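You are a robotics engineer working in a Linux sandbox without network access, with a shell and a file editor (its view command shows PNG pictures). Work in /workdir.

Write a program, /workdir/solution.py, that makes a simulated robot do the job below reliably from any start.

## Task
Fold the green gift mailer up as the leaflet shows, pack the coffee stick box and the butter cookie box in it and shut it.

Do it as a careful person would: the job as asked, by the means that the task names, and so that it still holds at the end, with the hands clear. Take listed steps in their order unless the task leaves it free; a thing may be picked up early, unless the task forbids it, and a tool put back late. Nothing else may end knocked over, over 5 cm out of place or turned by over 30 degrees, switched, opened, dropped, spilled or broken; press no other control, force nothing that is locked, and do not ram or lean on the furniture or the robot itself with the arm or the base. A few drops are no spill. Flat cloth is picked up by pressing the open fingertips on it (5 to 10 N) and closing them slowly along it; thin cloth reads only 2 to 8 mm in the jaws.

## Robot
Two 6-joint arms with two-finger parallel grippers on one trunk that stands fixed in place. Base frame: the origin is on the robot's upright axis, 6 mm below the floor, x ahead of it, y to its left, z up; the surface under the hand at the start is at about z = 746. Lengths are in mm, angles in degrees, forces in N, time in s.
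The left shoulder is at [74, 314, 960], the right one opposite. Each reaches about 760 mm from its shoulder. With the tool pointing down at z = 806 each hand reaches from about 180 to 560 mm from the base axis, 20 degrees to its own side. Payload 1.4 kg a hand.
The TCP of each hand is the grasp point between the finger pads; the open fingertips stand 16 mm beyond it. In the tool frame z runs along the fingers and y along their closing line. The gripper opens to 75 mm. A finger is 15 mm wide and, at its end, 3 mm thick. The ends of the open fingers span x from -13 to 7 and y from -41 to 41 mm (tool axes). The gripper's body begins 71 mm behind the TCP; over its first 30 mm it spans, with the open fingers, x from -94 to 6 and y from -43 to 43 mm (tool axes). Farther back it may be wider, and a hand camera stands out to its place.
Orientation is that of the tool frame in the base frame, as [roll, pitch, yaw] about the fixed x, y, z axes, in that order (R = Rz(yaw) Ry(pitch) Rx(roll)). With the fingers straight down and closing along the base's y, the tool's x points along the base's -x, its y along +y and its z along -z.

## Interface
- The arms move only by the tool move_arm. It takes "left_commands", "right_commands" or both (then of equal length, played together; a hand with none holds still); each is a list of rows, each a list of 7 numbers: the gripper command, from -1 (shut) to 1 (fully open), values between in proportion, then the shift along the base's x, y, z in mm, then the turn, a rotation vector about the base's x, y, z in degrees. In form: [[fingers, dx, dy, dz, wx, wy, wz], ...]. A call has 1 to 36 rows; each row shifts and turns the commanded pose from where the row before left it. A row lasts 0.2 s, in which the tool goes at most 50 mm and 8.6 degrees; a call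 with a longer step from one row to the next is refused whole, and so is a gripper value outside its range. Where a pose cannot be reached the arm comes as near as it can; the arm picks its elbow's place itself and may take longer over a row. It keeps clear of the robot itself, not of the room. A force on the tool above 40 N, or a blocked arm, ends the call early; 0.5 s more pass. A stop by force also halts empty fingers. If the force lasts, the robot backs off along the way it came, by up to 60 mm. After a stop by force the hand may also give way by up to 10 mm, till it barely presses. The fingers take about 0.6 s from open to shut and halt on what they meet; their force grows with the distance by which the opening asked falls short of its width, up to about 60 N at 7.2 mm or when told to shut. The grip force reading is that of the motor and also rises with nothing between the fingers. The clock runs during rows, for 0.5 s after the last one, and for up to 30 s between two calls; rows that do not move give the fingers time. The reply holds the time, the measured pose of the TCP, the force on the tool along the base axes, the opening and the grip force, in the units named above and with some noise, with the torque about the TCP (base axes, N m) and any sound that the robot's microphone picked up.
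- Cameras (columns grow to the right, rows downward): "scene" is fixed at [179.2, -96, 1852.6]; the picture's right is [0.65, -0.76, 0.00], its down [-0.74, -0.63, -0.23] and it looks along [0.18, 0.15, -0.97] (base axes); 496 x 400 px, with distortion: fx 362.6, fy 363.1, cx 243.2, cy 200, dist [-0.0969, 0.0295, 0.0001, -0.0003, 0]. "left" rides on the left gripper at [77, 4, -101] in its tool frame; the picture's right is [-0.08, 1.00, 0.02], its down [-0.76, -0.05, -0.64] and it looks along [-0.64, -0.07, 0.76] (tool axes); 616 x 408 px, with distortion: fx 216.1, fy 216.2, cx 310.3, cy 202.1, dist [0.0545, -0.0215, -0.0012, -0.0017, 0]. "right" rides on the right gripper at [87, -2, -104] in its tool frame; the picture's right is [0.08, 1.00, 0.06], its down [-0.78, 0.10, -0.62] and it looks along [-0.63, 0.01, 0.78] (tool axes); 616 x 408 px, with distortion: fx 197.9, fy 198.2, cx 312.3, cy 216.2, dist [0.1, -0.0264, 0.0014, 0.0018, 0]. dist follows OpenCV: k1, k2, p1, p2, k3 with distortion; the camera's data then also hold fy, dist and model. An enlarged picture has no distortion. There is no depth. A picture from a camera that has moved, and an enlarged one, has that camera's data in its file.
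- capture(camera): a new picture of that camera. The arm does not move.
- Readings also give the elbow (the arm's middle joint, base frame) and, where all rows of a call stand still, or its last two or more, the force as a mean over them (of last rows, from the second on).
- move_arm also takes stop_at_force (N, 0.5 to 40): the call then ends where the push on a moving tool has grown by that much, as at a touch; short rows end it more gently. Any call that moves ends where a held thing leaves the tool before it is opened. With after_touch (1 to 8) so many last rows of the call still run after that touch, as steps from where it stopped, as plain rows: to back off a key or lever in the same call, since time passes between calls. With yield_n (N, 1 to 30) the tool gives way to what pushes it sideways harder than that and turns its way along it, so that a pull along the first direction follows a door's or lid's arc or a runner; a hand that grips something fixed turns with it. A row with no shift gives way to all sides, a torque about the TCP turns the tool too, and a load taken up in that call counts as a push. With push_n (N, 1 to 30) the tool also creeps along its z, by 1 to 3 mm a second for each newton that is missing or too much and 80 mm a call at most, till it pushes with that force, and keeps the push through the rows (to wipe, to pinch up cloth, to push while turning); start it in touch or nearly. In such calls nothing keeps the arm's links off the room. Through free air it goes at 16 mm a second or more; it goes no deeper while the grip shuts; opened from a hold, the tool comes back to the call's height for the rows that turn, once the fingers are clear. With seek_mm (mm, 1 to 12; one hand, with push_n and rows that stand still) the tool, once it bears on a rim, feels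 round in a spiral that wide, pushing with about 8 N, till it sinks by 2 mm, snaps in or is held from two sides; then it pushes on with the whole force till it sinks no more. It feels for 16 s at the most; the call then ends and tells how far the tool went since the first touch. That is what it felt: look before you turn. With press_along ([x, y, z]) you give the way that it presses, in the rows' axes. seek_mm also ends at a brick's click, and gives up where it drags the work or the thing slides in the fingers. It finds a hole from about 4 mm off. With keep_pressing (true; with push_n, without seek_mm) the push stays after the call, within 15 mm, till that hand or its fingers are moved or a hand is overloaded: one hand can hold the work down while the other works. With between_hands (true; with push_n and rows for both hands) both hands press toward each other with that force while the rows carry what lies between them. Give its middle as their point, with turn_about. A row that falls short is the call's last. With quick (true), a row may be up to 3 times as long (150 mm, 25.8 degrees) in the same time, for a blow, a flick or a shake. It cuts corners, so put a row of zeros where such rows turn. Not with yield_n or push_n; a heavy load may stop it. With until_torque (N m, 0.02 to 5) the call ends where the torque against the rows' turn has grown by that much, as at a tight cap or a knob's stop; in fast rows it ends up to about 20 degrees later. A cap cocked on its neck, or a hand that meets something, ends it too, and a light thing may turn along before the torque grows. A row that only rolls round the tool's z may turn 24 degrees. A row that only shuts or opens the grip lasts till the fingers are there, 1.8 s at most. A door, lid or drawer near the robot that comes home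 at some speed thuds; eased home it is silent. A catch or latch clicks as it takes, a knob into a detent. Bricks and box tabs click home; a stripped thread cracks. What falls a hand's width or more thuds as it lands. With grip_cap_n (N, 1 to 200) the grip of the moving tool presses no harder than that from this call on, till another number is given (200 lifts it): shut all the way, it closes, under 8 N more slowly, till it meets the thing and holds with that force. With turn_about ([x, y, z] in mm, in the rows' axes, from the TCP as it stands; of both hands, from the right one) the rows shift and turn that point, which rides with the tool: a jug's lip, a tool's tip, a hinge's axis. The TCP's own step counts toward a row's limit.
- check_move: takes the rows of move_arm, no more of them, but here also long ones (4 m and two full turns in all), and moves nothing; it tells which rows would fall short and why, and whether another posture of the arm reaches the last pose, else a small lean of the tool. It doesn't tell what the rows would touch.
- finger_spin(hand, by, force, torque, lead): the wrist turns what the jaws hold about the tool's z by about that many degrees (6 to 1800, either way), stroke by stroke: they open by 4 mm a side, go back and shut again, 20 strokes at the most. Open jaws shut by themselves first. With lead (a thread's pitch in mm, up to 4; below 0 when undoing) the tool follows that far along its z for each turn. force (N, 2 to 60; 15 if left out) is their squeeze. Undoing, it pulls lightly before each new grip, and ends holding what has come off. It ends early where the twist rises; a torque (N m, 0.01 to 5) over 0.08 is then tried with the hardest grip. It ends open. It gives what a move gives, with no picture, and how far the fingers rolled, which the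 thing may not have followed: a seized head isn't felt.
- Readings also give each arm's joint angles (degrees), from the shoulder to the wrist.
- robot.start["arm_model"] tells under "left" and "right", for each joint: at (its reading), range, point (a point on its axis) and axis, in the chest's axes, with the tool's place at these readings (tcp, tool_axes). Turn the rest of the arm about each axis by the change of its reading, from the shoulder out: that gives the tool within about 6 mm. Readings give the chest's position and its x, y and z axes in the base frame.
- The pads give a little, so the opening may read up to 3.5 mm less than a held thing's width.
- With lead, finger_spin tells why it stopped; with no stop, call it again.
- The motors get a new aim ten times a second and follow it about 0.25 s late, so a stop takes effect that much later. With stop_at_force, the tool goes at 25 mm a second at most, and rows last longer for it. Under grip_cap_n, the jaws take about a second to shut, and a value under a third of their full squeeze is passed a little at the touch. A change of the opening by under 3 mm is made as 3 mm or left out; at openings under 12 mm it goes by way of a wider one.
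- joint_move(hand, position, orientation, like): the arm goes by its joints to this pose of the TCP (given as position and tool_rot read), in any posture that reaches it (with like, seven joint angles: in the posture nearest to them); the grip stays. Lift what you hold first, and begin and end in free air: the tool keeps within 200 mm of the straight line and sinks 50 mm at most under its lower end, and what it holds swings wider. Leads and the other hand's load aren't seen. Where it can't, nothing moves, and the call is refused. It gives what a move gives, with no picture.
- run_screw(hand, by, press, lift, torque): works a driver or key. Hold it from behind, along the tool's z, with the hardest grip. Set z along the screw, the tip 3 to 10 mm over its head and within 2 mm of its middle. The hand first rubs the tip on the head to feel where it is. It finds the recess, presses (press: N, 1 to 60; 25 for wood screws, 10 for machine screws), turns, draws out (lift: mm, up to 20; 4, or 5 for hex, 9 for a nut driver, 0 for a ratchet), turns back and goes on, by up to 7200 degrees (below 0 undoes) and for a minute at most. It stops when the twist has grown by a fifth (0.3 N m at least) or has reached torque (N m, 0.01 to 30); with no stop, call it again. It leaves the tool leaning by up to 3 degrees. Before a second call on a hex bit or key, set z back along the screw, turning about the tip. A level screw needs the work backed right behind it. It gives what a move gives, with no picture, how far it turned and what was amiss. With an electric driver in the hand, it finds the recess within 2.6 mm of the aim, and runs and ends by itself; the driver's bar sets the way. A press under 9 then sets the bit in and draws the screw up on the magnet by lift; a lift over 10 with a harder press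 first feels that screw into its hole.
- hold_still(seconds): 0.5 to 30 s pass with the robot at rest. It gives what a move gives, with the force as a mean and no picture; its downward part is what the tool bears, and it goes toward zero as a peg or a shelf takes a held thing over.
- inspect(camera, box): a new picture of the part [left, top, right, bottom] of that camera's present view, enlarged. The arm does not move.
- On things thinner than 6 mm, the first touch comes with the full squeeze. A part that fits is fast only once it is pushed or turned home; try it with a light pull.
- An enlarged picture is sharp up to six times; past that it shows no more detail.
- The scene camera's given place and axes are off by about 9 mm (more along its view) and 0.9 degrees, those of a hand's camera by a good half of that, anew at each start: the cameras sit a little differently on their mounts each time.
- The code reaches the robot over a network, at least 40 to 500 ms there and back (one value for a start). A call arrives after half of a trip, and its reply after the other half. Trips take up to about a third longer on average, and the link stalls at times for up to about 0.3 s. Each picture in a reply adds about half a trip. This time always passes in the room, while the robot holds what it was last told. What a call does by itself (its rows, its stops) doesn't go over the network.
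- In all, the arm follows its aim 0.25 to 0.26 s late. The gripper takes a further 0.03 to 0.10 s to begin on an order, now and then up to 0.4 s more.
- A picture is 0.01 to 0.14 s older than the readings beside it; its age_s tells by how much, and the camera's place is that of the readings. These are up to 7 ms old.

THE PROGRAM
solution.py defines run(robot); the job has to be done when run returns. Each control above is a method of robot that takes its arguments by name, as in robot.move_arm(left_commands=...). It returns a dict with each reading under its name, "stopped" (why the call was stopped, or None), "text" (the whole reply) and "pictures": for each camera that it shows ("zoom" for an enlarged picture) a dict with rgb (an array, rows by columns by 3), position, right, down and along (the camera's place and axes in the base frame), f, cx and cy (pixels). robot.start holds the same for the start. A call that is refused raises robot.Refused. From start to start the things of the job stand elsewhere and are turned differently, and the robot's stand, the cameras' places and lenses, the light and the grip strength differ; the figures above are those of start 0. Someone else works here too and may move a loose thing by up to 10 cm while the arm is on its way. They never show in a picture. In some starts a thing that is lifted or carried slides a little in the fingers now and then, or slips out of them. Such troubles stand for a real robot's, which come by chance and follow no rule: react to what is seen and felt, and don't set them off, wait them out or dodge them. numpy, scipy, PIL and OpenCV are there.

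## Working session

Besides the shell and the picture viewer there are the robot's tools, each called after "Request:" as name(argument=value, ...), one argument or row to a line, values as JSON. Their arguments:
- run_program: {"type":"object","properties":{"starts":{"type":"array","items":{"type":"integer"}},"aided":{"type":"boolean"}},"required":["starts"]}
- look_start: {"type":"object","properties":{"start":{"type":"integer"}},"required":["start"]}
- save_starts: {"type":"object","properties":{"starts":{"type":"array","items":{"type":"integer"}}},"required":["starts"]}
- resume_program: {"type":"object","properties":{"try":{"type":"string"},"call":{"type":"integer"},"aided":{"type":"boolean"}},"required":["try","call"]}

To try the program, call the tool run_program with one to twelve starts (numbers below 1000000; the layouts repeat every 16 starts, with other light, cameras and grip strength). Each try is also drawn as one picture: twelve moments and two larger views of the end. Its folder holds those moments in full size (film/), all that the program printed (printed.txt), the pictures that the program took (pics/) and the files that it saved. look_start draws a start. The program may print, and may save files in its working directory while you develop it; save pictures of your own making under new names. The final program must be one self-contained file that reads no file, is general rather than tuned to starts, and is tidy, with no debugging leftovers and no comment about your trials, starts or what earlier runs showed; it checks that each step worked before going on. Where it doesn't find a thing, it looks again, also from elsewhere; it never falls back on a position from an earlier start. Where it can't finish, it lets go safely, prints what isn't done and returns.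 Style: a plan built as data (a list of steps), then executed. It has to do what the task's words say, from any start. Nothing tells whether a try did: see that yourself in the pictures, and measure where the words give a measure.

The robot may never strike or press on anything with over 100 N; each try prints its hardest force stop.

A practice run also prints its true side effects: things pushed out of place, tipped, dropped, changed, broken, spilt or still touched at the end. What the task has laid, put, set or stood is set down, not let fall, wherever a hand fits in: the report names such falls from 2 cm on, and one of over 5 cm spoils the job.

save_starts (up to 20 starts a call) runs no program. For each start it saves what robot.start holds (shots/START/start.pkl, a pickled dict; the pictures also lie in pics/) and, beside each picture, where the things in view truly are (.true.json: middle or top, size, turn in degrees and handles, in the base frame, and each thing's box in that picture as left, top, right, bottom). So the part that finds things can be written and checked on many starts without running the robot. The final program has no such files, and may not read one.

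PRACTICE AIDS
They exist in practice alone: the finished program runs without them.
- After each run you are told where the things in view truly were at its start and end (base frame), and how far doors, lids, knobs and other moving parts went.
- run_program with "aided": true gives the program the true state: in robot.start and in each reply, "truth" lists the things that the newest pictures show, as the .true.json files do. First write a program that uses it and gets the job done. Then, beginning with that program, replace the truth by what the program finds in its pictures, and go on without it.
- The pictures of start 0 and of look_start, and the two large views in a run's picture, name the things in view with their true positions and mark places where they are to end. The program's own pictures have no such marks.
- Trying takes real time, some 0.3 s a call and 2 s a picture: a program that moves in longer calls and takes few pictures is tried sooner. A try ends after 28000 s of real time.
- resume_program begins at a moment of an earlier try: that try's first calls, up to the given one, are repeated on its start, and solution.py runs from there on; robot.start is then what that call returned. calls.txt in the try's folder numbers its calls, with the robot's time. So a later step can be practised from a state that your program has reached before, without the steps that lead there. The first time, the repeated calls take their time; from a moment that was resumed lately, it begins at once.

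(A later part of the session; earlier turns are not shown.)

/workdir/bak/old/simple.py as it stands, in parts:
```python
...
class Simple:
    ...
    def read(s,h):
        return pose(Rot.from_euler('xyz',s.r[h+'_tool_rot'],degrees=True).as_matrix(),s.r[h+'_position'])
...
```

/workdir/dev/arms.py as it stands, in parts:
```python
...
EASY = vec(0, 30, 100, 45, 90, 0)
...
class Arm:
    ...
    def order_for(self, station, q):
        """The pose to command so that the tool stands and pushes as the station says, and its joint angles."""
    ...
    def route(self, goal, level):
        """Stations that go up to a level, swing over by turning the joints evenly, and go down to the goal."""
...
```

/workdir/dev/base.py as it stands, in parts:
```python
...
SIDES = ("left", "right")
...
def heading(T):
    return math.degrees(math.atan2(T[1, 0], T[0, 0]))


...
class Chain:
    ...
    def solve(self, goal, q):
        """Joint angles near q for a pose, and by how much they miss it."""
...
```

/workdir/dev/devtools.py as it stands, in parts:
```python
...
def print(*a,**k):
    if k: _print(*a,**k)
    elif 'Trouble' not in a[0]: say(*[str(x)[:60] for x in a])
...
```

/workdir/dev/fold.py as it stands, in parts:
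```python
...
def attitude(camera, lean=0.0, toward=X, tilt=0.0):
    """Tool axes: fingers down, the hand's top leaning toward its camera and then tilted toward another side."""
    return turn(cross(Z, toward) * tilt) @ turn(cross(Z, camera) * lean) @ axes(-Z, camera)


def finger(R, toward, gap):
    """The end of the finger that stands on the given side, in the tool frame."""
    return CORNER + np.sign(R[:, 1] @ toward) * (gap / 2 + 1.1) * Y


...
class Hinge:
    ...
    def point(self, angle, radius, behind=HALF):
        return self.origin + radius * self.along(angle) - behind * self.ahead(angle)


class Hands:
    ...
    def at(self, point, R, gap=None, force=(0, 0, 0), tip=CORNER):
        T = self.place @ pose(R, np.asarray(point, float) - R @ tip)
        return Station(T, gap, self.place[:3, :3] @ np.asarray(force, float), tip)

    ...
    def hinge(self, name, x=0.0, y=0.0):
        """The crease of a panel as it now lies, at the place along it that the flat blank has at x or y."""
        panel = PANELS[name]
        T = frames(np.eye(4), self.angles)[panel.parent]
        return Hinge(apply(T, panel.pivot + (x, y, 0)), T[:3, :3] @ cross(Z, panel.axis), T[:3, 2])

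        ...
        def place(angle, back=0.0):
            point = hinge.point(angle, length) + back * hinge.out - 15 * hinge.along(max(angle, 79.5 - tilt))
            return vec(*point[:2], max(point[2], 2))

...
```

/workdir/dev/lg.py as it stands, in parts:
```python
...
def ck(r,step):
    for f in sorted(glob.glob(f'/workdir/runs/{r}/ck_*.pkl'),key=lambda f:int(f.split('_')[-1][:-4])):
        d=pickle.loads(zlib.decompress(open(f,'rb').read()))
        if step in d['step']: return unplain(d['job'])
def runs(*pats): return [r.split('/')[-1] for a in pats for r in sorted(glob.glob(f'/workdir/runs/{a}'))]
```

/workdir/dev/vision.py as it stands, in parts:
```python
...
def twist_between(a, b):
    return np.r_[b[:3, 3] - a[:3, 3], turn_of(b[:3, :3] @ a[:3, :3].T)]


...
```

```bash
cd /workdir && cat dev/devtools.py dev/dry.py dr.sh s.sh o.sh /tmp/x1.py
```

```text
import pickle, time, base64, zlib, traceback
np.set_printoptions(precision=1,suppress=True,linewidth=200)
_OUT=None; DEV={'truth':{},'n':0,'log':[],'t0':time.time(),'troubles':0,'step':None,'try':0,'pics':{}}
STOP_AT=None; MAX_TROUBLE=2; MAX_TRY={}
def say(*a):
    global _OUT
    if _OUT is None: _OUT=open('out.txt','w')
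    print(f"[{DEV['n']}]",*[round(float(x),2) if isinstance(x,(float,np.floating)) else x for x in a],file=_OUT,flush=True)
STD=('position','tool_rot','contact_force','ft_torque','opening','gripper_force','joint angles','elbow','mean force','axes','z of','time','text','pictures','stopped','truth','taken','enlarged')
class Stop(Exception): pass
class Spy:
    def __init__(s,robot): s._r=robot; s.start=robot.start; s.Refused=robot.Refused
    def __getattr__(s,n):
        f=getattr(s._r,n)
        def g(**k):
            r=f(**k); DEV['n']+=1
            if n not in('inspect','capture'):
                ex={k:v for k,v in r.items() if not k.endswith(STD)}
                if r['stopped'] or ex: say('NOTE',r['stopped'],ex)
                DEV['fresh']=False
            else:
                if not DEV.get('fresh'): DEV['truth']={}
                DEV['fresh']=True
                DEV['truth'].update({t['name'].replace('green gift mailer','').strip():t for t in r.get('truth') or []})
            return r
        return g
SHORT={'front wall':'front','back wall':'back','tuck flap':'tuck','lid':'lid'}
for _s in SIDES: SHORT.update({f'{_s} outer wall':f'{_s} outer',f'{_s} wall top':f'{_s} top',f'{_s} inner wall':f'{_s} inner',f'{_s} lid wing':f'{_s} wing',f'{_s} front ear':f'{_s} front ear',f'{_s} back ear':f'{_s} back ear'})
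def nick(n): return n.replace('left ','L').replace('right ','R').replace('front ear','fe').replace('back ear','be')
def brief(A): return ' '.join(f"{nick(n)}={A[n]:.0f}" for n in CREASES if n in A)
def true_angles(T): return {SHORT[n]:t['now'] for n,t in T.items() if n in SHORT}
def true_place(T):
    m=T['']; P=pose(turn(Z*(m['yaw']+90)),m['centre'])
    A,B=[vec(0,0),vec(4,0)*0],[m['centre'][:2]]*2
    pl=frames(np.eye(4),true_angles(T))
    for n,t in T.items():
        if n in SHORT and all(a in true_angles(T) for a in ancestors(SHORT[n])) and ('outer' in n or n in('front wall','back wall') or 'top' in n or 'inner' in n):
            A.append(apply(pl[SHORT[n]],PANELS[SHORT[n]].pivot)[:2]); B.append(t['pivot'][:2])
    A,B=np.array(A),np.array(B)
    if len(A)>3:
        a,b=A-A.mean(0),B-B.mean(0); h=math.degrees(math.atan2((a[:,0]*b[:,1]-a[:,1]*b[:,0]).sum(),(a*b).sum()))
        R=turn(Z*h); P=pose(R,(*(B.mean(0)-R[:2,:2]@A.mean(0)),m['centre'][2]))
    return P
def anchor(job):
    if '' in DEV['truth']: job.corr=job.place@inv(true_place(DEV['truth']))
def packview(v): return dict(png=cv2.imencode('.png',v.rgb)[1],blocked=np.packbits(v.blocked),white=v.white,**{k:getattr(v,k) for k in('size','f','centre','dist','widest','place')})
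def unpackview(d):
    v=object.__new__(View); v.__dict__.update(d); v.rgb=cv2.imdecode(d['png'],1); v.smooth=cv2.GaussianBlur(v.rgb.astype(np.float32),(0,0),0.7)
    v.blocked=np.unpackbits(d['blocked'])[:v.rgb.shape[0]*v.rgb.shape[1]].reshape(v.rgb.shape[:2]); return v
def record(job,tag,views,*more):
    DEV['log'].append(dict(tag=tag,n=DEV['n'],views=[packview(v) for v in views],truth=dict(DEV['truth']),place=job.place,angles=dict(job.angles),unsure=dict(job.unsure),corr=getattr(job,'corr',None),more=more))
def judge(job,sighting,share):
    vs=[copy.copy(v) for v in sighting.views]
    for v,g in zip(vs,sighting.given): v.place=g
    record(job,'look',vs,sighting.place,dict(sighting.angles),share); T=DEV['truth']; A=true_angles(T)
    err=twist_between(job.corr@true_place(T),sighting.place)[[0,1,2,5]] if '' in T and hasattr(job,'corr') else None
    say('LOOK',share,'moved',twist_between(job.place,sighting.place)[[0,1,5]],'err',err,*([f"tilt {T['']['tilt']}"] if T.get('',{}).get('tilt') else []),
        *[f"{nick(n)} {a:.0f}/{A.get(n,np.nan):.0f}"+('' if n in job.unsure else '!') for n,a in sighting.angles.items() if n in job.unsure or abs(A.get(n,a)-a)>5])
def judge_box(job,c,place,score):
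    t=DEV['truth'].get(c.name); err=None
    if t and hasattr(job,'corr'):
        P=job.corr@pose(turn(Z*t['yaw']),t['centre']); err=np.r_[apply(inv(P),place[:3,3]),(heading(place)-heading(P)+90)%180-90]
    say('BOX',c.name[:6],score,apply(inv(job.place),place[:3,3]),'err',err,t and t.get('tilt'))
def peek(job,tag,*cams):
    vs=[job.body.view(c,corners_of(frames(job.place,{})) if c=='scene' else None) for c in (*cams,'scene')]
    record(job,tag,vs); T=DEV['truth']
    moved=twist_between(job.place,job.corr@true_place(T))[[0,1,2,5]] if '' in T and hasattr(job,'corr') else None
    say('PEEK',tag,'moved',moved,'tilt',T.get('',{}).get('tilt'),brief({n:a for n,a in true_angles(T).items() if abs(a-job.angles[n])>3}))
def troubled(job,trouble):
    say('TROUBLE',trouble); peek(job,'trouble',*SIDES); DEV['troubles']+=1
    if DEV['troubles']>MAX_TROUBLE: raise Stop()
def plain(o):
    if isinstance(o,dict): return {k:plain(v) for k,v in o.items()}
    if isinstance(o,(list,tuple)): return type(o)(plain(v) for v in o)
    if isinstance(o,Spy): return None
    if callable(o) and hasattr(o,'__name__'): return {'__f':o.__name__}
    if isinstance(o,View): return {'__c':'View',**{k:v for k,v in o.__dict__.items() if k not in('rgb','smooth','card','votes')}}
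    if isinstance(o,Table): return {'__c':'Table','shape':o.shape,'free':(o.room>0).astype(np.uint8)}
    if type(o).__name__ in globals() and hasattr(o,'__dict__'): return {'__c':type(o).__name__,**plain(o.__dict__)}
    return o
def unplain(o):
    if isinstance(o,(list,tuple)): return type(o)(unplain(v) for v in o)
    if isinstance(o,dict):
        if '__f' in o: return globals()[o['__f']]
        d={k:unplain(v) for k,v in o.items() if k!='__c'}
        if '__c' in o:
            x=object.__new__(globals()[o['__c']]); x.__dict__.update(d)
            if o['__c']=='Table': x.room=x.distances(x.free)
            return x
        return d
    return o
def keep(job,step):
    k=PLAN.index(step); DEV['try']=DEV['try']+1 if DEV['step']==k else 1; DEV['step']=k
    job.body.wait(0.5); r=job.body.reply
    open(f"ck_{DEV['n']}.pkl",'wb').write(zlib.compress(pickle.dumps(dict(job=plain(job),step=step.name,n=DEV['n'],key=(r['time'],*r['left_position'],*r['right_position'])))))
    say('STEP',k,step.name,'try',DEV['try'],'time',r['time'],'real',round(time.time()-DEV['t0']))
    if (STOP_AT and STOP_AT in step.name) or any(w in step.name and DEV['try']>m for w,m in MAX_TRY.items()): raise Stop()
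def restore(robot):
    r=robot.start; key=np.array((r['time'],*r['left_position'],*r['right_position']))
    d=min((pickle.loads(zlib.decompress(base64.b64decode(c))) for c in CKS),key=lambda d:np.abs((np.array(d['key'])-key)*(.1,1,1,1,1,1,1)).sum())
    job=unplain(d['job']); job.body.robot=robot; job.body.take(r); DEV['n']=d['n']; say('RESUMED',np.array(d['key'])-key)
    return job,[s.name for s in PLAN].index(d['step'])
def patch(job): pass
_print=print
def print(*a,**k):
    if k: _print(*a,**k)
    elif 'Trouble' not in a[0]: say(*[str(x)[:60] for x in a])
def run(robot):
    robot=Spy(robot)
    try:
        job,k=(Job(robot),0) if 'arm_model' in robot.start and robot.start['time']==0 else restore(robot)
        patch(job); execute(job,PLAN[k:])
    except Stop: say('STOPPED')
    except Exception: say(traceback.format_exc())
    say('END real',round(time.time()-DEV['t0']))
    pickle.dump(DEV['log'],open('log.pkl','wb'))
# offline run of manoeuvres with perfect arms; prints the least clearances of each
exec(open('/workdir/dev/off.py').read())
from scipy.spatial import ConvexHull, cKDTree
def surf(P,d=9):
    H=ConvexHull(P,qhull_options='QJ'); out=[]
    for a,b,c in P[H.simplices]:
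        n=int(max(np.linalg.norm(a-b),np.linalg.norm(a-c),np.linalg.norm(c-b))/d)+1
        out+=[a+(b-a)*i/n+(c-a)*j/n for i in range(n+1) for j in range(n+1-i)]
    out=np.array(out); _,i=np.unique(np.round(out/4),axis=0,return_index=True); return np.vstack([P,out[i]])
def blk(xs,ys,zs): return np.array([(x,y,z) for x in xs for y in ys for z in zs],float)
_C={}
def cloud(g):
    g=int(round(g/3)*3)
    if g not in _C:
        hp=hand_pieces(g); cyl=np.array([(-44+30*cos(a),30*sin(a),z) for a in range(0,360,30) for z in(-86,-265)])
        parts=[('rail',hp[0]),('motor',cyl),('cam',blk((72,99),(-14,14),(-120,-90))),('stalk',blk((-15,85),(-6,6),(-124,-112)))]+[('fing',p) for p in hp[2:]]
        S=[surf(p) for _,p in parts]; _C[g]=(np.vstack(S),np.concatenate([[n]*len(s) for (n,_),s in zip(parts,S)]))
    return _C[g]
MIN={}
def tube(a,b,r):
    d=unit(b-a); u=unit(cross(d,(.1,.2,1))); w=cross(d,u); n=int(np.linalg.norm(b-a)/12)+2
    t=np.radians(np.arange(0,360,30))[:,None]
    return (a+(b-a)*np.linspace(0,1,n)[:,None,None]+r*(np.cos(t)*u+np.sin(t)*w)).reshape(-1,3)
def armcloud(a,T,q):
    P,N=cloud(a.opening); _,p,D=a.chain.forward(q); o=sign(a.side)*D[4]; w=p[4]-o*((p[4]-p[3])@o)
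    E=np.vstack([tube(w,w+86*o,31),tube(p[3]-D[3]*35,p[3]+D[3]*35,35),tube(p[2],p[3],35)])
    return np.vstack([apply(T,P),E]),np.r_[N,['wrist']*len(E)],np.r_[P[:,2]<-12,[True]*len(E)]
def low(k,v,info=''):
    if k not in MIN or v<MIN[k][0]: MIN[k]=(v,info)
def panel_dist(P,name,T):
    p=apply(inv(T),P); pn=PANELS[name]
    return np.hypot(np.maximum((p@pn.outward.T-pn.limit).max(1),0),np.maximum(np.abs(p[:,2])-1.5,0))
import inspect as _i
def caller():
    F=[sys._getframe(2)]
    while F[-1].f_back and len(F)<7: F.append(F[-1].f_back)
    return '/'.join([f.f_code.co_name for f in F if f.f_code.co_name not in('go','move','play','travel','g','push','whole','dry','<module>','<lambda>')][:2])
def fake_play(self,paths,most=None,**o):
    who=caller()
    for k in range(max(map(len,paths.values()))):
        for side,path in paths.items():
            a=self.arms[side]; a.station=path[min(k,len(path)-1)]
            a.sent,a.q=a.order_for(a.station,a.q); a.reading=a.chain.forward(a.q)[0]; a.opening=max(a.station.gap,FLOOR)
            miss=np.linalg.norm(twist_between(a.reading,a.aim)); tag=f'{side[0]}:{who}'
            qs=a.chain.solve(a.sent,a.q)[0]; m=np.minimum(np.minimum(a.q,qs)-a.chain.low,a.chain.high-np.maximum(a.q,qs))
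            low('joint',m.min()-miss,f'{tag} j{m.argmin()}'); low('elbow',a.q[2],tag)
            W,N,up=armcloud(a,a.reading,a.q)
            if JOB.load and JOB.load[0].side==side:
                c,G=JOB.load; B=apply(a.reading@inv(G),surf(c.corners(c.place))); W,N,up=np.vstack([W,B]),np.r_[N,['load']*len(B)],np.r_[up,[False]*len(B)]
            C=armcloud(a,a.sent,qs)[0]; low('far',JOB.place[0,3]+290-(W[:,0]-0.3*(W[:,2]-750)).max(),tag)
            for Q in (W,C): low('base',np.maximum(Q[:,0]-170,Q[:,2]-860).min(),tag)
            b=self.arms[other(side)]; Wb=armcloud(b,b.reading,b.q)[0]; Cb=apply(b.sent@inv(b.reading),Wb)
            if np.linalg.norm(a.reading[:3,3]-b.reading[:3,3])<400:
                low('hands',cKDTree(Wb).query(W,distance_upper_bound=30)[0].min(),tag); low('cmd',cKDTree(Cb).query(C,distance_upper_bound=30)[0].min(),tag)
            i=W[up,2].argmin(); low('table',W[up,2][i]-JOB.place[2,3],f'{tag} {N[up][i]}')
            F=frames(JOB.place,JOB.angles)
            for n in CREASES:
                if any(JOB.angles.get(x,0)>3 for x in ancestors(n)):
                    moving=any(x in SKIP for x in ancestors(n))
                    if moving and not who.startswith('reach'): continue
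                    d=panel_dist(W,n,F[n]); low('own' if moving else 'card',d.min(),f'{tag} {N[d.argmin()]}-{n}')
Body.play=fake_play; Body.wait=lambda s,t:None
def say(*a): pass
peek=keep=record=anchor=judge=judge_box=say
def fake_look(self,busy=None):
    free=[s for s in SIDES if s!=busy and s not in self.holding and s not in self.pinched]
    if free: self.aside(*free)
    self.angles.update(NEXT); self.unsure={}; return True
Hands.look=fake_look; Job.see_carton=lambda s,c:None; Body.view=lambda *a:None; Carton.match=lambda s,v,p:(p,1); Job.check_load=lambda s:None
def tolerant(f):
    def g(self,*a,**k):
        try: return f(self,*a,**k)
        except Trouble as e:
            if 'missed' not in str(e): raise
    return g
Hands.pinch=tolerant(Hands.pinch)
_seat=Hands.seat
def seat(self,side):
    global FLOOR
    FLOOR=9; self.body.arms[side].opening=9
    try: _seat(self,side)
    except Trouble: self.body.clicks=2; _seat(self,side)
    pass; FLOOR=0; return True
Hands.seat=seat; FLOOR=0
def start(x,y=0,h=0,z=745):
    global JOB
    class R: start=layout(0)[0]
    JOB=Job(R); JOB.place=JOB.goal=pose(turn(Z*h),(x,y,z))
    for c,s in zip(JOB.cartons.values(),(1,-1)): c.place=pose(turn(Z*20),(390,y+s*340,z+8))
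    JOB.best=pose(p=(max(x,392),0,z)); JOB.table=t=object.__new__(Table); t.shape=(320,520); t.room=np.full(t.shape,99,np.float32)
    return JOB
LIM=dict(far=10,joint=3,elbow=25,base=3,hands=12,cmd=10,table=10,card=3,own=-1)
SKIP=()
def dry(name,f,*a,skip=(),all=False,**nxt):
    global SKIP,NEXT
    NEXT={k.replace('_',' '):v for k,v in nxt.items()}; SKIP=(*skip,*NEXT); MIN.clear()
    try: f(*a)
    except Trouble as e: print('TROUBLE',e)
    out='; '.join(f'{k} {v:.0f} ({i})' for k,(v,i) in MIN.items() if all or v<LIM[k])
    if out: print(f'  {name}:',out)
def whole(p,only):
    j=start(*p); print(p)
    def go(name,*a,after={},**k):
        if not only or name in only: dry(name,*a,**k)
        else:
            j.angles.update({n.replace('_',' '):v for n,v in k.items() if n!='skip'})
        j.angles.update(after)
    for s in SIDES: go('bp',j.pry_back_ear,s,**{s+'_back_ear':15})
    go('front',j.pry_front,front=20); go('front',j.fold_front,front=88,left_front_ear=-34,right_front_ear=-34)
    for s in SIDES:
        for a in (40,89): go('fe',j.fold_front_ear,s,skip=('front',),**{s+'_front_ear':a})
    for s in SIDES: go('be',j.fold_back_ear,s,**{s+'_back_ear':90})
    j.angles['front']=74; go('fe',j.right_front,front=86)
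    j.place=slid(j.place,-12,0,0); go('slide',j.place_blank,fake_look); j.place=j.goal
    for s in SIDES: go('side',j.fold_side,s,skip=[f'{s} outer','left back ear','right back ear'],after={'back':90,'front':90,**{f'{s} {n}':a for n,a in DOUBLE_WALL.items()}})
    go('tray',j.place_tray,1,skip=('right outer','right front ear','right back ear'))
    for n in j.cartons: go('pack',j.pack,n)
    for s in SIDES: go('wing',j.fold_wing,s,skip=('lid',),**{s+'_wing':91})
    R=('right outer','right front ear','right back ear')
    go('shut',j.fold_tuck,tuck=42,skip=R); go('shut',j.shut,lid=90,tuck=88,skip=R); go('shut',j.withdraw,skip=R)
if __name__=='__main__':
    for a in sys.argv[1:]:
        if a[0].isdigit(): whole(eval(a),[b for b in sys.argv[1:] if not b[0].isdigit()])
#!/bin/bash
# dr.sh "stages" poseA poseB ...
cd /workdir; S=$1; shift; i=0
for p in "$@"; do OMP_NUM_THREADS=1 OPENBLAS_NUM_THREADS=1 python3 dev/dry.py $p $S > /tmp/dr$i.txt 2>&1 & i=$((i+1)); done; wait
for k in $(seq 0 $((i-1))); do cat /tmp/dr$k.txt; done
#!/bin/bash
# s.sh RUN : retries, troubles, ending
cd /workdir; for r in runs/$1_start*; do echo -n "${r##*start}: "; grep 'STEP' $r/out.txt | sed -E 's/.*STEP ([0-9]+) (.*) try ([0-9]+).*/\1|\2|\3/' | awk -F'|' '{n[$1]=$2; t[$1]=$3} END{for(k in n) if(t[k]>1 && !(n[k]~/front ear/ && t[k]==2)) printf "%s x%d; ", n[k], t[k]}' | sed -E 's/(lift the edge of|the |raise and | before.robot)//g'; echo; grep -E 'TROUBLE|Error|Not done|STOPPED' $r/out.txt | cut -c1-150 | sed 's/^/    /'; grep -B3 'take the hands' $r/out.txt | grep LOOK | tail -1 | sed -E 's/  +/ /g; s/^/    /'; done
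#!/bin/bash
# o.sh RUN_start [grep -v pattern] [from-line pattern]
cd /workdir; sed -E 's/  +/ /g; s/\[ /[/g; s/ \]/]/g' runs/$1/out.txt | sed -n "/${3:-.}/,\$p" | grep -Ev "${2:-^$}" | cut -c1-200
_push=Hands.push
def push(self,side,station,speed):
    _push(self,side,station,speed)
    if abs(self.tip(side)[1])<150:
        h=other(side); a=self.body.arms[h]
        say('   holder',self.tip(h,TIP)-apply(inv(self.place)@a.aim,TIP),'push',a.station.push[:3],'F',a.force,'own',station.push[:3],self.body.arms[side].force)
        peek(self,'row',side)
Hands.push=push
MAX_TROUBLE=0; STOP_AT="right side wall"
```

```bash
cd /workdir && sed -n 1,75p dev/vision.py; ls runs | tail -30
```

```text
# ---------------------------------------------------------------- the mailer's shape
# The mailer's frame lies in the middle plane of its floor: x toward the lid, y to the left, z up.

HALF = 1.5


class Panel:
    """A stiff piece of the blank: its outline, which of its edges are cut, and its crease."""

    def __init__(self, parent, pivot, axis, outline, creases):
        self.parent, self.pivot, self.axis = parent, vec(*pivot, 0), vec(*axis, 0)
        self.outline = np.array([(x, y, 0) for x, y in outline], float)
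        ends = np.roll(self.outline, -1, 0)
        sense = np.sign(np.cross(self.outline, ends)[:, 2].sum())
        self.outward = np.array([sense * unit(cross(b - a, Z)) for a, b in zip(self.outline, ends)])
        self.limit = (self.outward * self.outline).sum(1)
        points, normals, cut = [], [], []
        for i, (a, b) in enumerate(zip(self.outline, ends)):
            count = int(np.linalg.norm(b - a) / 5)
            points += [a + (b - a) * (k + 0.5) / count for k in range(count)]
            normals += [self.outward[i]] * count
            cut += [i not in creases] * count
        self.points, self.normals, self.cut = np.array(points), np.array(normals), np.array(cut)


def make_panels():
    def both(half):
        return half + [(x, -y) for x, y in reversed(half)]

    panels = {
        "floor": Panel(None, (0, 0), (1, 0), both([(-54, 88), (54, 88)]), (0, 1, 2, 3)),
        "front": Panel("floor", (-54, 0), (0, 1), both([(-116.6, 85.2), (-54, 85.2)]), (0, 1, 2)),
        "back": Panel("floor", (54, 0), (0, -1), both([(54, 85.2), (117, 85.2)]), (0, 1, 2, 3)),
        "lid": Panel("back", (117, 0), (0, -1), both([(117, 76.5), (221.4, 76.5)]), (0, 1, 2, 3)),
        "tuck": Panel("lid", (221.4, 0), (0, -1), both([(221.4, 72.2), (254, 72.2), (263, 70.4), (270.5, 65.5),
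                                                       (275.5, 58), (277.3, 49.5)]), (11,)),
    }
    for side, s in zip(SIDES, (1, -1)):
        def add(name, parent, crease, outline, creases):
            panels[f"{side} {name}"] = Panel(parent, (0, s * crease), (s, 0), [(x, s * y) for x, y in outline], creases)

        ear = [(56.8, 85), (56.8, 130.5), (60.5, 134.3), (99, 134.3), (113, 110), (115, 85)]
        add("front ear", "front", 85, [(-x, y) for x, y in ear], (5,))
        add("back ear", "back", 85, ear, (5,))
        add("outer", "floor", 88, [(-55, 88), (-55, 151.2), (55, 151.2), (55, 88)], (1, 3))
        add("top", f"{side} outer", 151.2, [(-51.2, 151.2), (-51, 158.1), (51, 158.1), (51.2, 151.2)], (1, 3))
        add("inner", f"{side} top", 158.1, [(-51, 158.1), (-48, 218.2), (48, 218.2), (51, 158.1)], (3,))
        add("wing", "lid", 76.5, [(118.6, 76.5), (120.5, 86), (124.3, 95), (129.5, 103.3), (136.3, 111), (147, 120.5),
                                  (163, 130.3), (195, 130.3), (214.2, 76.5)], (8,))
    return panels


PANELS = make_panels()
CREASES = [name for name in PANELS if name != "floor"]


def frames(place, angles):
    """For each panel, the pose that takes its points from the flat blank to where they are now."""
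    found = {"floor": place}
    for name in CREASES:
        panel = PANELS[name]
        found[name] = found[panel.parent] @ about(panel.pivot, panel.axis, angles.get(name, 0.0))
    return found


def ancestors(name):
    return [] if name == "floor" else [name] + ancestors(PANELS[name].parent)


def hidden(eye, points, owner, placed):
    """Which points lie behind a panel other than their own."""
    covered = np.zeros(len(points), bool)
    for k, (name, panel) in enumerate(PANELS.items()):
050_start56
050_start58
050_start59
050_start61
050_start62
050_start63
051_start49
052_start49
052_start52
052_start53
052_start56
052_start58
052_start61
052_start62
052_start63
052_start67
052_start73
052_start76
053_start52
053_start53
053_start56
053_start58
053_start61
053_start64
053_start66
053_start70
053_start71
053_start75
053_start81
054_start75
```

```bash
cd /workdir && cat dev/lg.py dev/off.py; ./o.sh 053_start71 'xxx' 'right side wall try 1' | head -24; ./dr.sh "side" 440,4,1 431,28,0
```

```text
# helpers for run logs
exec(open('/workdir/dev/off.py').read())
_say=say; exec(open('/workdir/dev/devtools.py').read()); say=print=_print
def log(r): return pickle.load(open(f'/workdir/runs/{r}/log.pkl','rb'))
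def views(e):
    vs=[unpackview(d) for d in e['views']]
    return [v.find_card(e['place'][:3,3]) for v in vs]
def bright(im): return np.ascontiguousarray((255*(im/255)**0.7).astype('uint8'))
def sheet(ims,n,w=400,out='/workdir/pics/m.png',labels=None,h=None):
    h=h or int(w*0.68); T=[]
    for k,im in enumerate(ims):
        s=min(w/im.shape[1],h/im.shape[0]); t=np.zeros((h,w,3),'uint8'); r=cv2.resize(im,None,fx=s,fy=s,interpolation=cv2.INTER_AREA if s<1 else cv2.INTER_CUBIC)[:h,:w]; t[:r.shape[0],:r.shape[1]]=r
        if labels: cv2.putText(t,str(labels[k]),(4,14),0,0.5,(0,255,255),1)
        T.append(t)
    T+=[T[0]*0]*(-len(T)%n)
    cv2.imwrite(out,np.vstack([np.hstack(T[i:i+n]) for i in range(0,len(T),n)])[...,::-1])
def truebox(e,name):
    t=e['truth'].get(name); return t and e['corr']@pose(turn(Z*t['yaw']),t['centre'])
import glob
def ck(r,step):
    for f in sorted(glob.glob(f'/workdir/runs/{r}/ck_*.pkl'),key=lambda f:int(f.split('_')[-1][:-4])):
        d=pickle.loads(zlib.decompress(open(f,'rb').read()))
        if step in d['step']: return unplain(d['job'])
def runs(*pats): return [r.split('/')[-1] for a in pats for r in sorted(glob.glob(f'/workdir/runs/{a}'))]
import sys,json,pickle
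exec(''.join(open(f'/workdir/dev/{m}.py').read() for m in open('/workdir/dev/ORDER').read().split()))
np.set_printoptions(precision=1,suppress=True,linewidth=200)
say=print
def layout(n):
    st=pickle.load(open(f'/workdir/shots/{n}/start.pkl','rb')); T={}
    for c in ('scene','left','right'):
        d=json.load(open(f'/workdir/shots/{n}/pics/000_{c}.true.json'))
        for t in (d if isinstance(d,list) else d.get('things',d)): T[t['name'].replace('green gift mailer','').strip()]=t
    m=T.get('')
    return st,(pose(turn(Z*(m['yaw']+90)),m['centre']) if m else None),T
[616] STEP 22 raise and lock the right side wall try 1 time 941.9 real 1043
[625] squared [100.4 -93.2 132.4]
[633] fol [-15. -203. 11.3] [38.5 18. 39.] 0.69 0.0
[633] TROUBLE the right hand is off its path
[636] PEEK trouble moved [-6.1 1.9 6. -1.3] tilt 4 back=87 Rbe=74
[645] LOOK 0.7 moved [-6.2 3.9 -1.4] err [-0.2 1.5 0. -0.2] back 90/nan Router -1/0 Rtop 1/-0 Rinner 1/0
[646] STEP 22 raise and lock the right side wall try 2 time 983.4 real 1097
[653] pinched 8.6
[662] squared [100.5 -87.7 135.7]
[670] fol [-15. -203. 11.3] [35.5 18.6 38.3] 0.69 0.0
[670] TROUBLE the right hand is off its path
[673] PEEK trouble moved [-1.7 4. 5. -1.1] tilt 4 back=87 Rbe=74
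[682] LOOK 0.67 moved [-1.1 5.6 -1.1] err [-0.7 0.7 0. -0.3] back 91/nan Router -1/1 Rtop 1/-0 Rinner 1/-0
[683] STEP 22 raise and lock the right side wall try 3 time 1035.7 real 1160
[691] pinched 8.6
[700] squared [99.6 -85.3 137.6]
[708] fol [-15. -203. 11.3] [36.1 19.3 40.9] 0.69 0.0
[708] TROUBLE the right hand is off its path
[711] PEEK trouble moved [-1.6 3.7 6. -0.8] tilt 4 back=87 Rbe=74
[720] LOOK 0.69 moved [-1.8 6.1 -0.7] err [-0.4 0.6 0. -0.1] back 90/nan Router -1/0 Rtop 1/-0 Rinner 1/0
[721] STEP 22 raise and lock the right side wall try 4 time 1089.1 real 1219
[731] pinched 8.6
[740] squared [101.8 -83.4 139.4]
[748] fol [-15. -203. 11.3] [35.2 18.5 39.4] 0.69 0.0
(440, 4, 1)
  side: card 0 (l:follow/curl fing-left front ear)
  side: card 0 (l:hold_wall/fold_side rail-lid)
(431, 28, 0)
  side: card 0 (l:follow/curl fing-left front ear)
  side: card 0 (l:hold_wall/fold_side rail-lid)
```

```bash
cd /workdir && sed -n 617,636p runs/053_start71/calls.txt | cut -c1-260; cat > /tmp/h1.py <<'E'
exec(open('/workdir/dev/lg.py').read())
j=ck('053_start71','right side wall')
a=j.body.arms['right']; print(j.place[:3,3],heading(j.place),a.q,a.chain.low,a.chain.high)
s=-1
ear=j.hinge("right back ear", x=54 + 30)
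for lean,tilt in ((40,25),(32,25),(24,40),(32,40)):
    R = attitude(-X, lean, s * Y, tilt)
    for out in (30,0,120):
        st=j.at(ear.point(90, 42) + s * out * Y, R, 0, tip=finger(R, -s * Y, 2.2))
        print(lean,tilt,out,a.chain.solve(st.T,EASY))
R = attitude(-X, 40, s * Y, 25)
st=j.at(ear.point(90, 42) + s * 30 * Y, R, 0, tip=finger(R, -s * Y, 2.2))
q=a.q
for p in a.route(st,j.place[2,3]+90):
    o,q=a.order_for(p,q); print(q,twist_between(o,p.T))
E
python3 /tmp/h1.py
```

```text
617 943.0 s move_arm
618 945.9 s move_arm
619 947.0 s move_arm
620 948.1 s move_arm
621 949.1 s move_arm
622 950.8 s move_arm
623 951.9 s move_arm
624 952.9 s move_arm
625 954.0 s move_arm
626 955.3 s move_arm
627 956.6 s move_arm
628 959.4 s move_arm
629 960.5 s move_arm
630 961.6 s move_arm
631 962.6 s move_arm
632 963.9 s move_arm
633 965.0 s move_arm
634 965.3 s capture
635 965.9 s capture
636 966.4 s inspect
[432.9  18.2 744. ] 3.718328457482174 [-5.  16.9 91.4 47.2 56.8 10.3] [-147.  -87.   20.  -87.    3. -117.] [172. 117. 174.  87. 177. 117.]
40 25 30 (array([ 21.1,  29.2, 130.9, -25.8,  83.3,  29.4]), np.float64(0.010138321430732766))
40 25 0 (array([ 25.8,  30.6, 128.4, -24.9,  86.6,  32.7]), np.float64(0.01009768508095299))
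40 25 120 (array([  5.8,  27. , 134.3, -24.6,  72.5,  18.3]), np.float64(0.004696829745172115))
32 25 30 (array([ 19.3,  30.7, 122.7, -11.6,  78.3,  27. ]), np.float64(0.027979835784549743))
32 25 0 (array([ 23.8,  32. , 120.4, -11.3,  81.1,  30.5]), np.float64(0.033094352927113095))
32 25 120 (array([  5. ,  28.7, 125.3,  -9. ,  69.7,  15. ]), np.float64(0.007797526054423172))
24 40 30 (array([ 12. ,  36.8, 117.7,  -9.3,  58.5,  27.3]), np.float64(0.001058969987408943))
24 40 0 (array([ 16.4,  37.5, 116.8, -11.2,  61.1,  31.4]), np.float64(0.001770194981167756))
24 40 120 (array([ -1.6,  36.8, 115.6,   0.9,  51.5,  12.9]), np.float64(0.004459669167050118))
32 40 30 (array([ 13.2,  34.4, 126.9, -24.6,  63.2,  32.2]), np.float64(0.02806060379252177))
32 40 0 (array([ 17.9,  35.3, 125.6, -25.8,  66.5,  35.9]), np.float64(0.03727363667226301))
32 40 120 (array([ -1.4,  33.7, 125.9, -16.1,  53.8,  19.1]), np.float64(0.004195824151997025))
[-9.9 22.  94.7 61.6 56.  -7.5] [-14.2  12.3  -4.5  -0.3  -0.7   1.1]
[ -5.2  21.5 100.   49.4  60.1  -1.4] [-14.3  11.7  -4.6  -0.6  -0.5   1.2]
[ -0.5  21.  105.3  37.1  64.2   4.7] [-14.3  10.9  -4.9  -0.9  -0.3   1.2]
[  4.2  20.4 110.6  24.9  68.2  10.8] [-14.2  10.1  -5.4  -1.2  -0.1   1.1]
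[  9.   20.  115.9  12.6  72.3  17.1] [-13.9   9.3  -6.1  -1.6  -0.    1.1]
[ 13.7  19.4 121.1   0.5  76.4  23.4] [-13.5   8.5  -7.   -1.9   0.    0.9]
[ 18.5  19.  126.4 -11.9  80.5  29.7] [-12.8   7.9  -8.   -2.3   0.    0.8]
[ 18.5  22.1 127.8 -16.4  80.5  29.8] [-12.5   7.8  -7.8  -2.3   0.    0.8]
[ 18.5  25.5 128.8 -20.8  80.5  29.8] [-12.3   7.8  -7.7  -2.3   0.    0.8]
[ 18.5  29.2 129.5 -25.1  80.5  29.8] [-12.    7.7  -7.6  -2.3   0.    0.8]
```

```bash
cd /workdir && ./o.sh 053_start71 'fol' 'left side wall try 1' | head -50; cat > /tmp/h2.py <<'E'
exec(open('/workdir/dev/lg.py').read())
for r in runs('053*','052*'):
  for f in sorted(glob.glob(f'/workdir/runs/{r}/ck_*.pkl'),key=lambda f:int(f.split('_')[-1][:-4])):
    d=pickle.loads(zlib.decompress(open(f,'rb').read())); 
    for s in SIDES:
        a=d['job']['body']['arms'][s]; t=twist_between(a['sent'],a['reading'])
        if (np.linalg.norm(t[:3])>22 or np.linalg.norm(t[3:])>5) and not a['station']['push'].any(): print(r,d['n'],d['step'],s,t)
E
python3 /tmp/h2.py
```

```text
[504] STEP 21 raise and lock the left side wall try 1 time 791.2 real 802
[514] pinched 2.2
[521] LOOK 0.84 moved [1.2 0.3 -0.2] err [0.8 1.5 0. 0.1] back 27/26 lid 0/0 Lbe 90/nan
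[529] pinched 2.2
[538] LOOK 0.86 moved [-0.2 -1.5 0.1] err [0.1 -0.4 0. -0.2] back 58/59 lid 1/0 Rbe 75/nan
[548] pinched 2.2
[557] LOOK 0.79 moved [1.7 0.9 -0.4] err [1.3 0.6 -1. -0.3] tilt 1 back 87/87 lid 0/0 Lbe 77/nan
[562] squared [13.5 88.5 31.1]
[573] PEEK rocked moved [-0.4 -1.9 11. 0.5] tilt 7 Router=6
[597] PEEK curled moved [-4.8 -8.1 0. 4.] tilt 0 Lbe=92 Louter=90 Ltop=99 Linner=54 Rbe=74
[598] NOTE stopped in row 2 (left hand): the held thing left the tool; the commanded pose is now the measured one {'stopped in row 2 (left hand)': 'the held thing left the tool; the commanded pose is 
[600] seat 20 4 60 2 8.9 [-10.9 80.6 21.4]
[601] seat 10 0 60 2 8.6 [-9.7 81.3 21.3]
[602] seat 10 0 15 8 9.0 [-10.5 81.2 20.1]
[604] seat 10 0 15 16 9.0 [-12.3 81.5 18.4]
[605] NOTE None {'heard': 'click, click'}
[605] seat 10 0 11 18 9.2 [-12.3 82.3 17.3]
[607] seat 10 0 60 4 8.6 [-9.8 81.6 19.7]
[612] LOOK 0.38 moved [9.1 -1.1 2.1] err [1.6 3.6 -3. 0.7] tilt 2 lid -5/-1
[612] LOOK 0.38 moved [9.1 -1.1 2.1] err [1.6 3.6 -3. 0.7] tilt 2 lid -5/-1
[615] LOOK 0.53 moved [6.8 -0.6 1.8] err [1. 3.6 -3. 0.8] tilt 2 lid -5/-1
[616] STEP 22 raise and lock the right side wall try 1 time 941.9 real 1043
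[625] squared [100.4 -93.2 132.4]
[633] TROUBLE the right hand is off its path
[636] PEEK trouble moved [-6.1 1.9 6. -1.3] tilt 4 back=87 Rbe=74
[645] LOOK 0.7 moved [-6.2 3.9 -1.4] err [-0.2 1.5 0. -0.2] back 90/nan Router -1/0 Rtop 1/-0 Rinner 1/0
[646] STEP 22 raise and lock the right side wall try 2 time 983.4 real 1097
[653] pinched 8.6
[662] squared [100.5 -87.7 135.7]
[670] TROUBLE the right hand is off its path
[673] PEEK trouble moved [-1.7 4. 5. -1.1] tilt 4 back=87 Rbe=74
[682] LOOK 0.67 moved [-1.1 5.6 -1.1] err [-0.7 0.7 0. -0.3] back 91/nan Router -1/1 Rtop 1/-0 Rinner 1/-0
[683] STEP 22 raise and lock the right side wall try 3 time 1035.7 real 1160
[691] pinched 8.6
[700] squared [99.6 -85.3 137.6]
[708] TROUBLE the right hand is off its path
[711] PEEK trouble moved [-1.6 3.7 6. -0.8] tilt 4 back=87 Rbe=74
[720] LOOK 0.69 moved [-1.8 6.1 -0.7] err [-0.4 0.6 0. -0.1] back 90/nan Router -1/0 Rtop 1/-0 Rinner 1/0
[721] STEP 22 raise and lock the right side wall try 4 time 1089.1 real 1219
[731] pinched 8.6
[740] squared [101.8 -83.4 139.4]
[748] TROUBLE the right hand is off its path
[751] PEEK trouble moved [-3.5 4.1 5. -1.1] tilt 3 back=87 Rbe=74
[760] LOOK 0.68 moved [-3.4 5.6 -0.8] err [-0.4 0.9 0. -0.3] back 90/nan Router -1/1 Rtop 1/-0 Rinner 1/-0
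[761] Not done: raise and lock the right side wall; straighten the tray; pac
[761] END real 1279
053_start71 616 raise and lock the right side wall right [ 64.4  31.9  51.8   0.9 -12.9  -9.8]
053_start71 646 raise and lock the right side wall right [ 62.2  28.1  58.2   1.5 -13.5 -10. ]
053_start71 683 raise and lock the right side wall right [ 63.   28.2  58.6   1.1 -13.6  -9.9]
053_start71 721 raise and lock the right side wall right [ 63.5  27.4  58.4   0.9 -13.5 -10.3]
052_start56 634 raise and lock the left side wall left [ -6.2 -35.5  -0.5  -6.4   1.8  -1.9]
```

```bash
cd /workdir && grep -h NOTE runs/0[45]*/out.txt | grep -v "NOTE None {'heard" | sed -E 's/^\[[0-9]+\] //; s/[0-9]+(\.[0-9]+)?/N/g' | cut -c1-330 | sort | uniq -c | sort -rn | head -20; grep -B1 "held thing" runs/05*/out.txt | cut -c1-130 | head -40
```

```text
    624 NOTE None {'stops so far': 'N, the hardest at N N'}
      8 NOTE None {'right hand out of reach, approached as far as the arm can': "row N (row N: the arm would meet the robot's body; short by N mm and N degrees)"}
      6 NOTE stopped in row N (left hand): the held thing left the tool; the commanded pose is now the measured one {'stopped in row N (left hand)': 'the held thing left the tool; the commanded pose is now the measured one'}
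      2 NOTE stopped in row N (right hand): the held thing left the tool; the commanded pose is now the measured one {'stopped in row N (right hand)': 'the held thing left the tool; the commanded pose is now the measured one'}
      2 NOTE stopped in row N (right hand): the force on the tool passed its limit at N N (the readings are from after the stop); the commanded pose is now the measured one {'stops so far': 'N, the hardest at N N', 'stopped in row N (right hand)': 'the force on the tool passed its limit at N N (the readings are from after the stop); the
      1 NOTE stopped in row N (left hand): the force on the tool passed its limit at N N (the readings are from after the stop); the commanded pose is now the measured one {'stops so far': 'N, the hardest at N N', 'stopped in row N (left hand)': 'the force on the tool passed its limit at N N (the readings are from after the stop); the c
      1 NOTE None {'the left forearm leant on something, up to N N': ''}
runs/053_start56/out.txt-[786]   load 42.4
runs/053_start56/out.txt:[788] NOTE stopped in row 10 (right hand): the held thing left the tool; the commanded pose is now the me
--
runs/053_start66/out.txt-[623]   fol [-15.   43.5  47.3] [12.6 10.7 -0.3] 6.32 41.9
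runs/053_start66/out.txt:[624] NOTE stopped in row 1 (left hand): the held thing left the tool; the commanded pose is now the meas
--
runs/053_start70/out.txt-[633]   fol [-15.   58.2  91.3] [-4.   3.9 -4.5] 0.32 62.4
runs/053_start70/out.txt:[634] NOTE stopped in row 2 (left hand): the held thing left the tool; the commanded pose is now the meas
--
runs/053_start71/out.txt-[597] PEEK curled moved [-4.8 -8.1  0.   4. ] tilt 0 Lbe=92 Louter=90 Ltop=99 Linner=54 Rbe=74
runs/053_start71/out.txt:[598] NOTE stopped in row 2 (left hand): the held thing left the tool; the commanded pose is now the meas
--
runs/053_start75/out.txt-[772]   load 42.2
runs/053_start75/out.txt:[774] NOTE stopped in row 28 (right hand): the held thing left the tool; the commanded pose is now the me
--
runs/054_start75/out.txt-[628]   fol [-15.   43.5  47.3] [14.6  6.5  5.4] 3.17 41.4
runs/054_start75/out.txt:[629] NOTE stopped in row 1 (left hand): the held thing left the tool; the commanded pose is now the meas
--
runs/054_start75/out.txt-[632]   fol [-15.   48.7  36.5] [5.7 1.1 3.1] 4.41 37.8
runs/054_start75/out.txt:[633] NOTE stopped in row 1 (left hand): the held thing left the tool; the commanded pose is now the meas
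```

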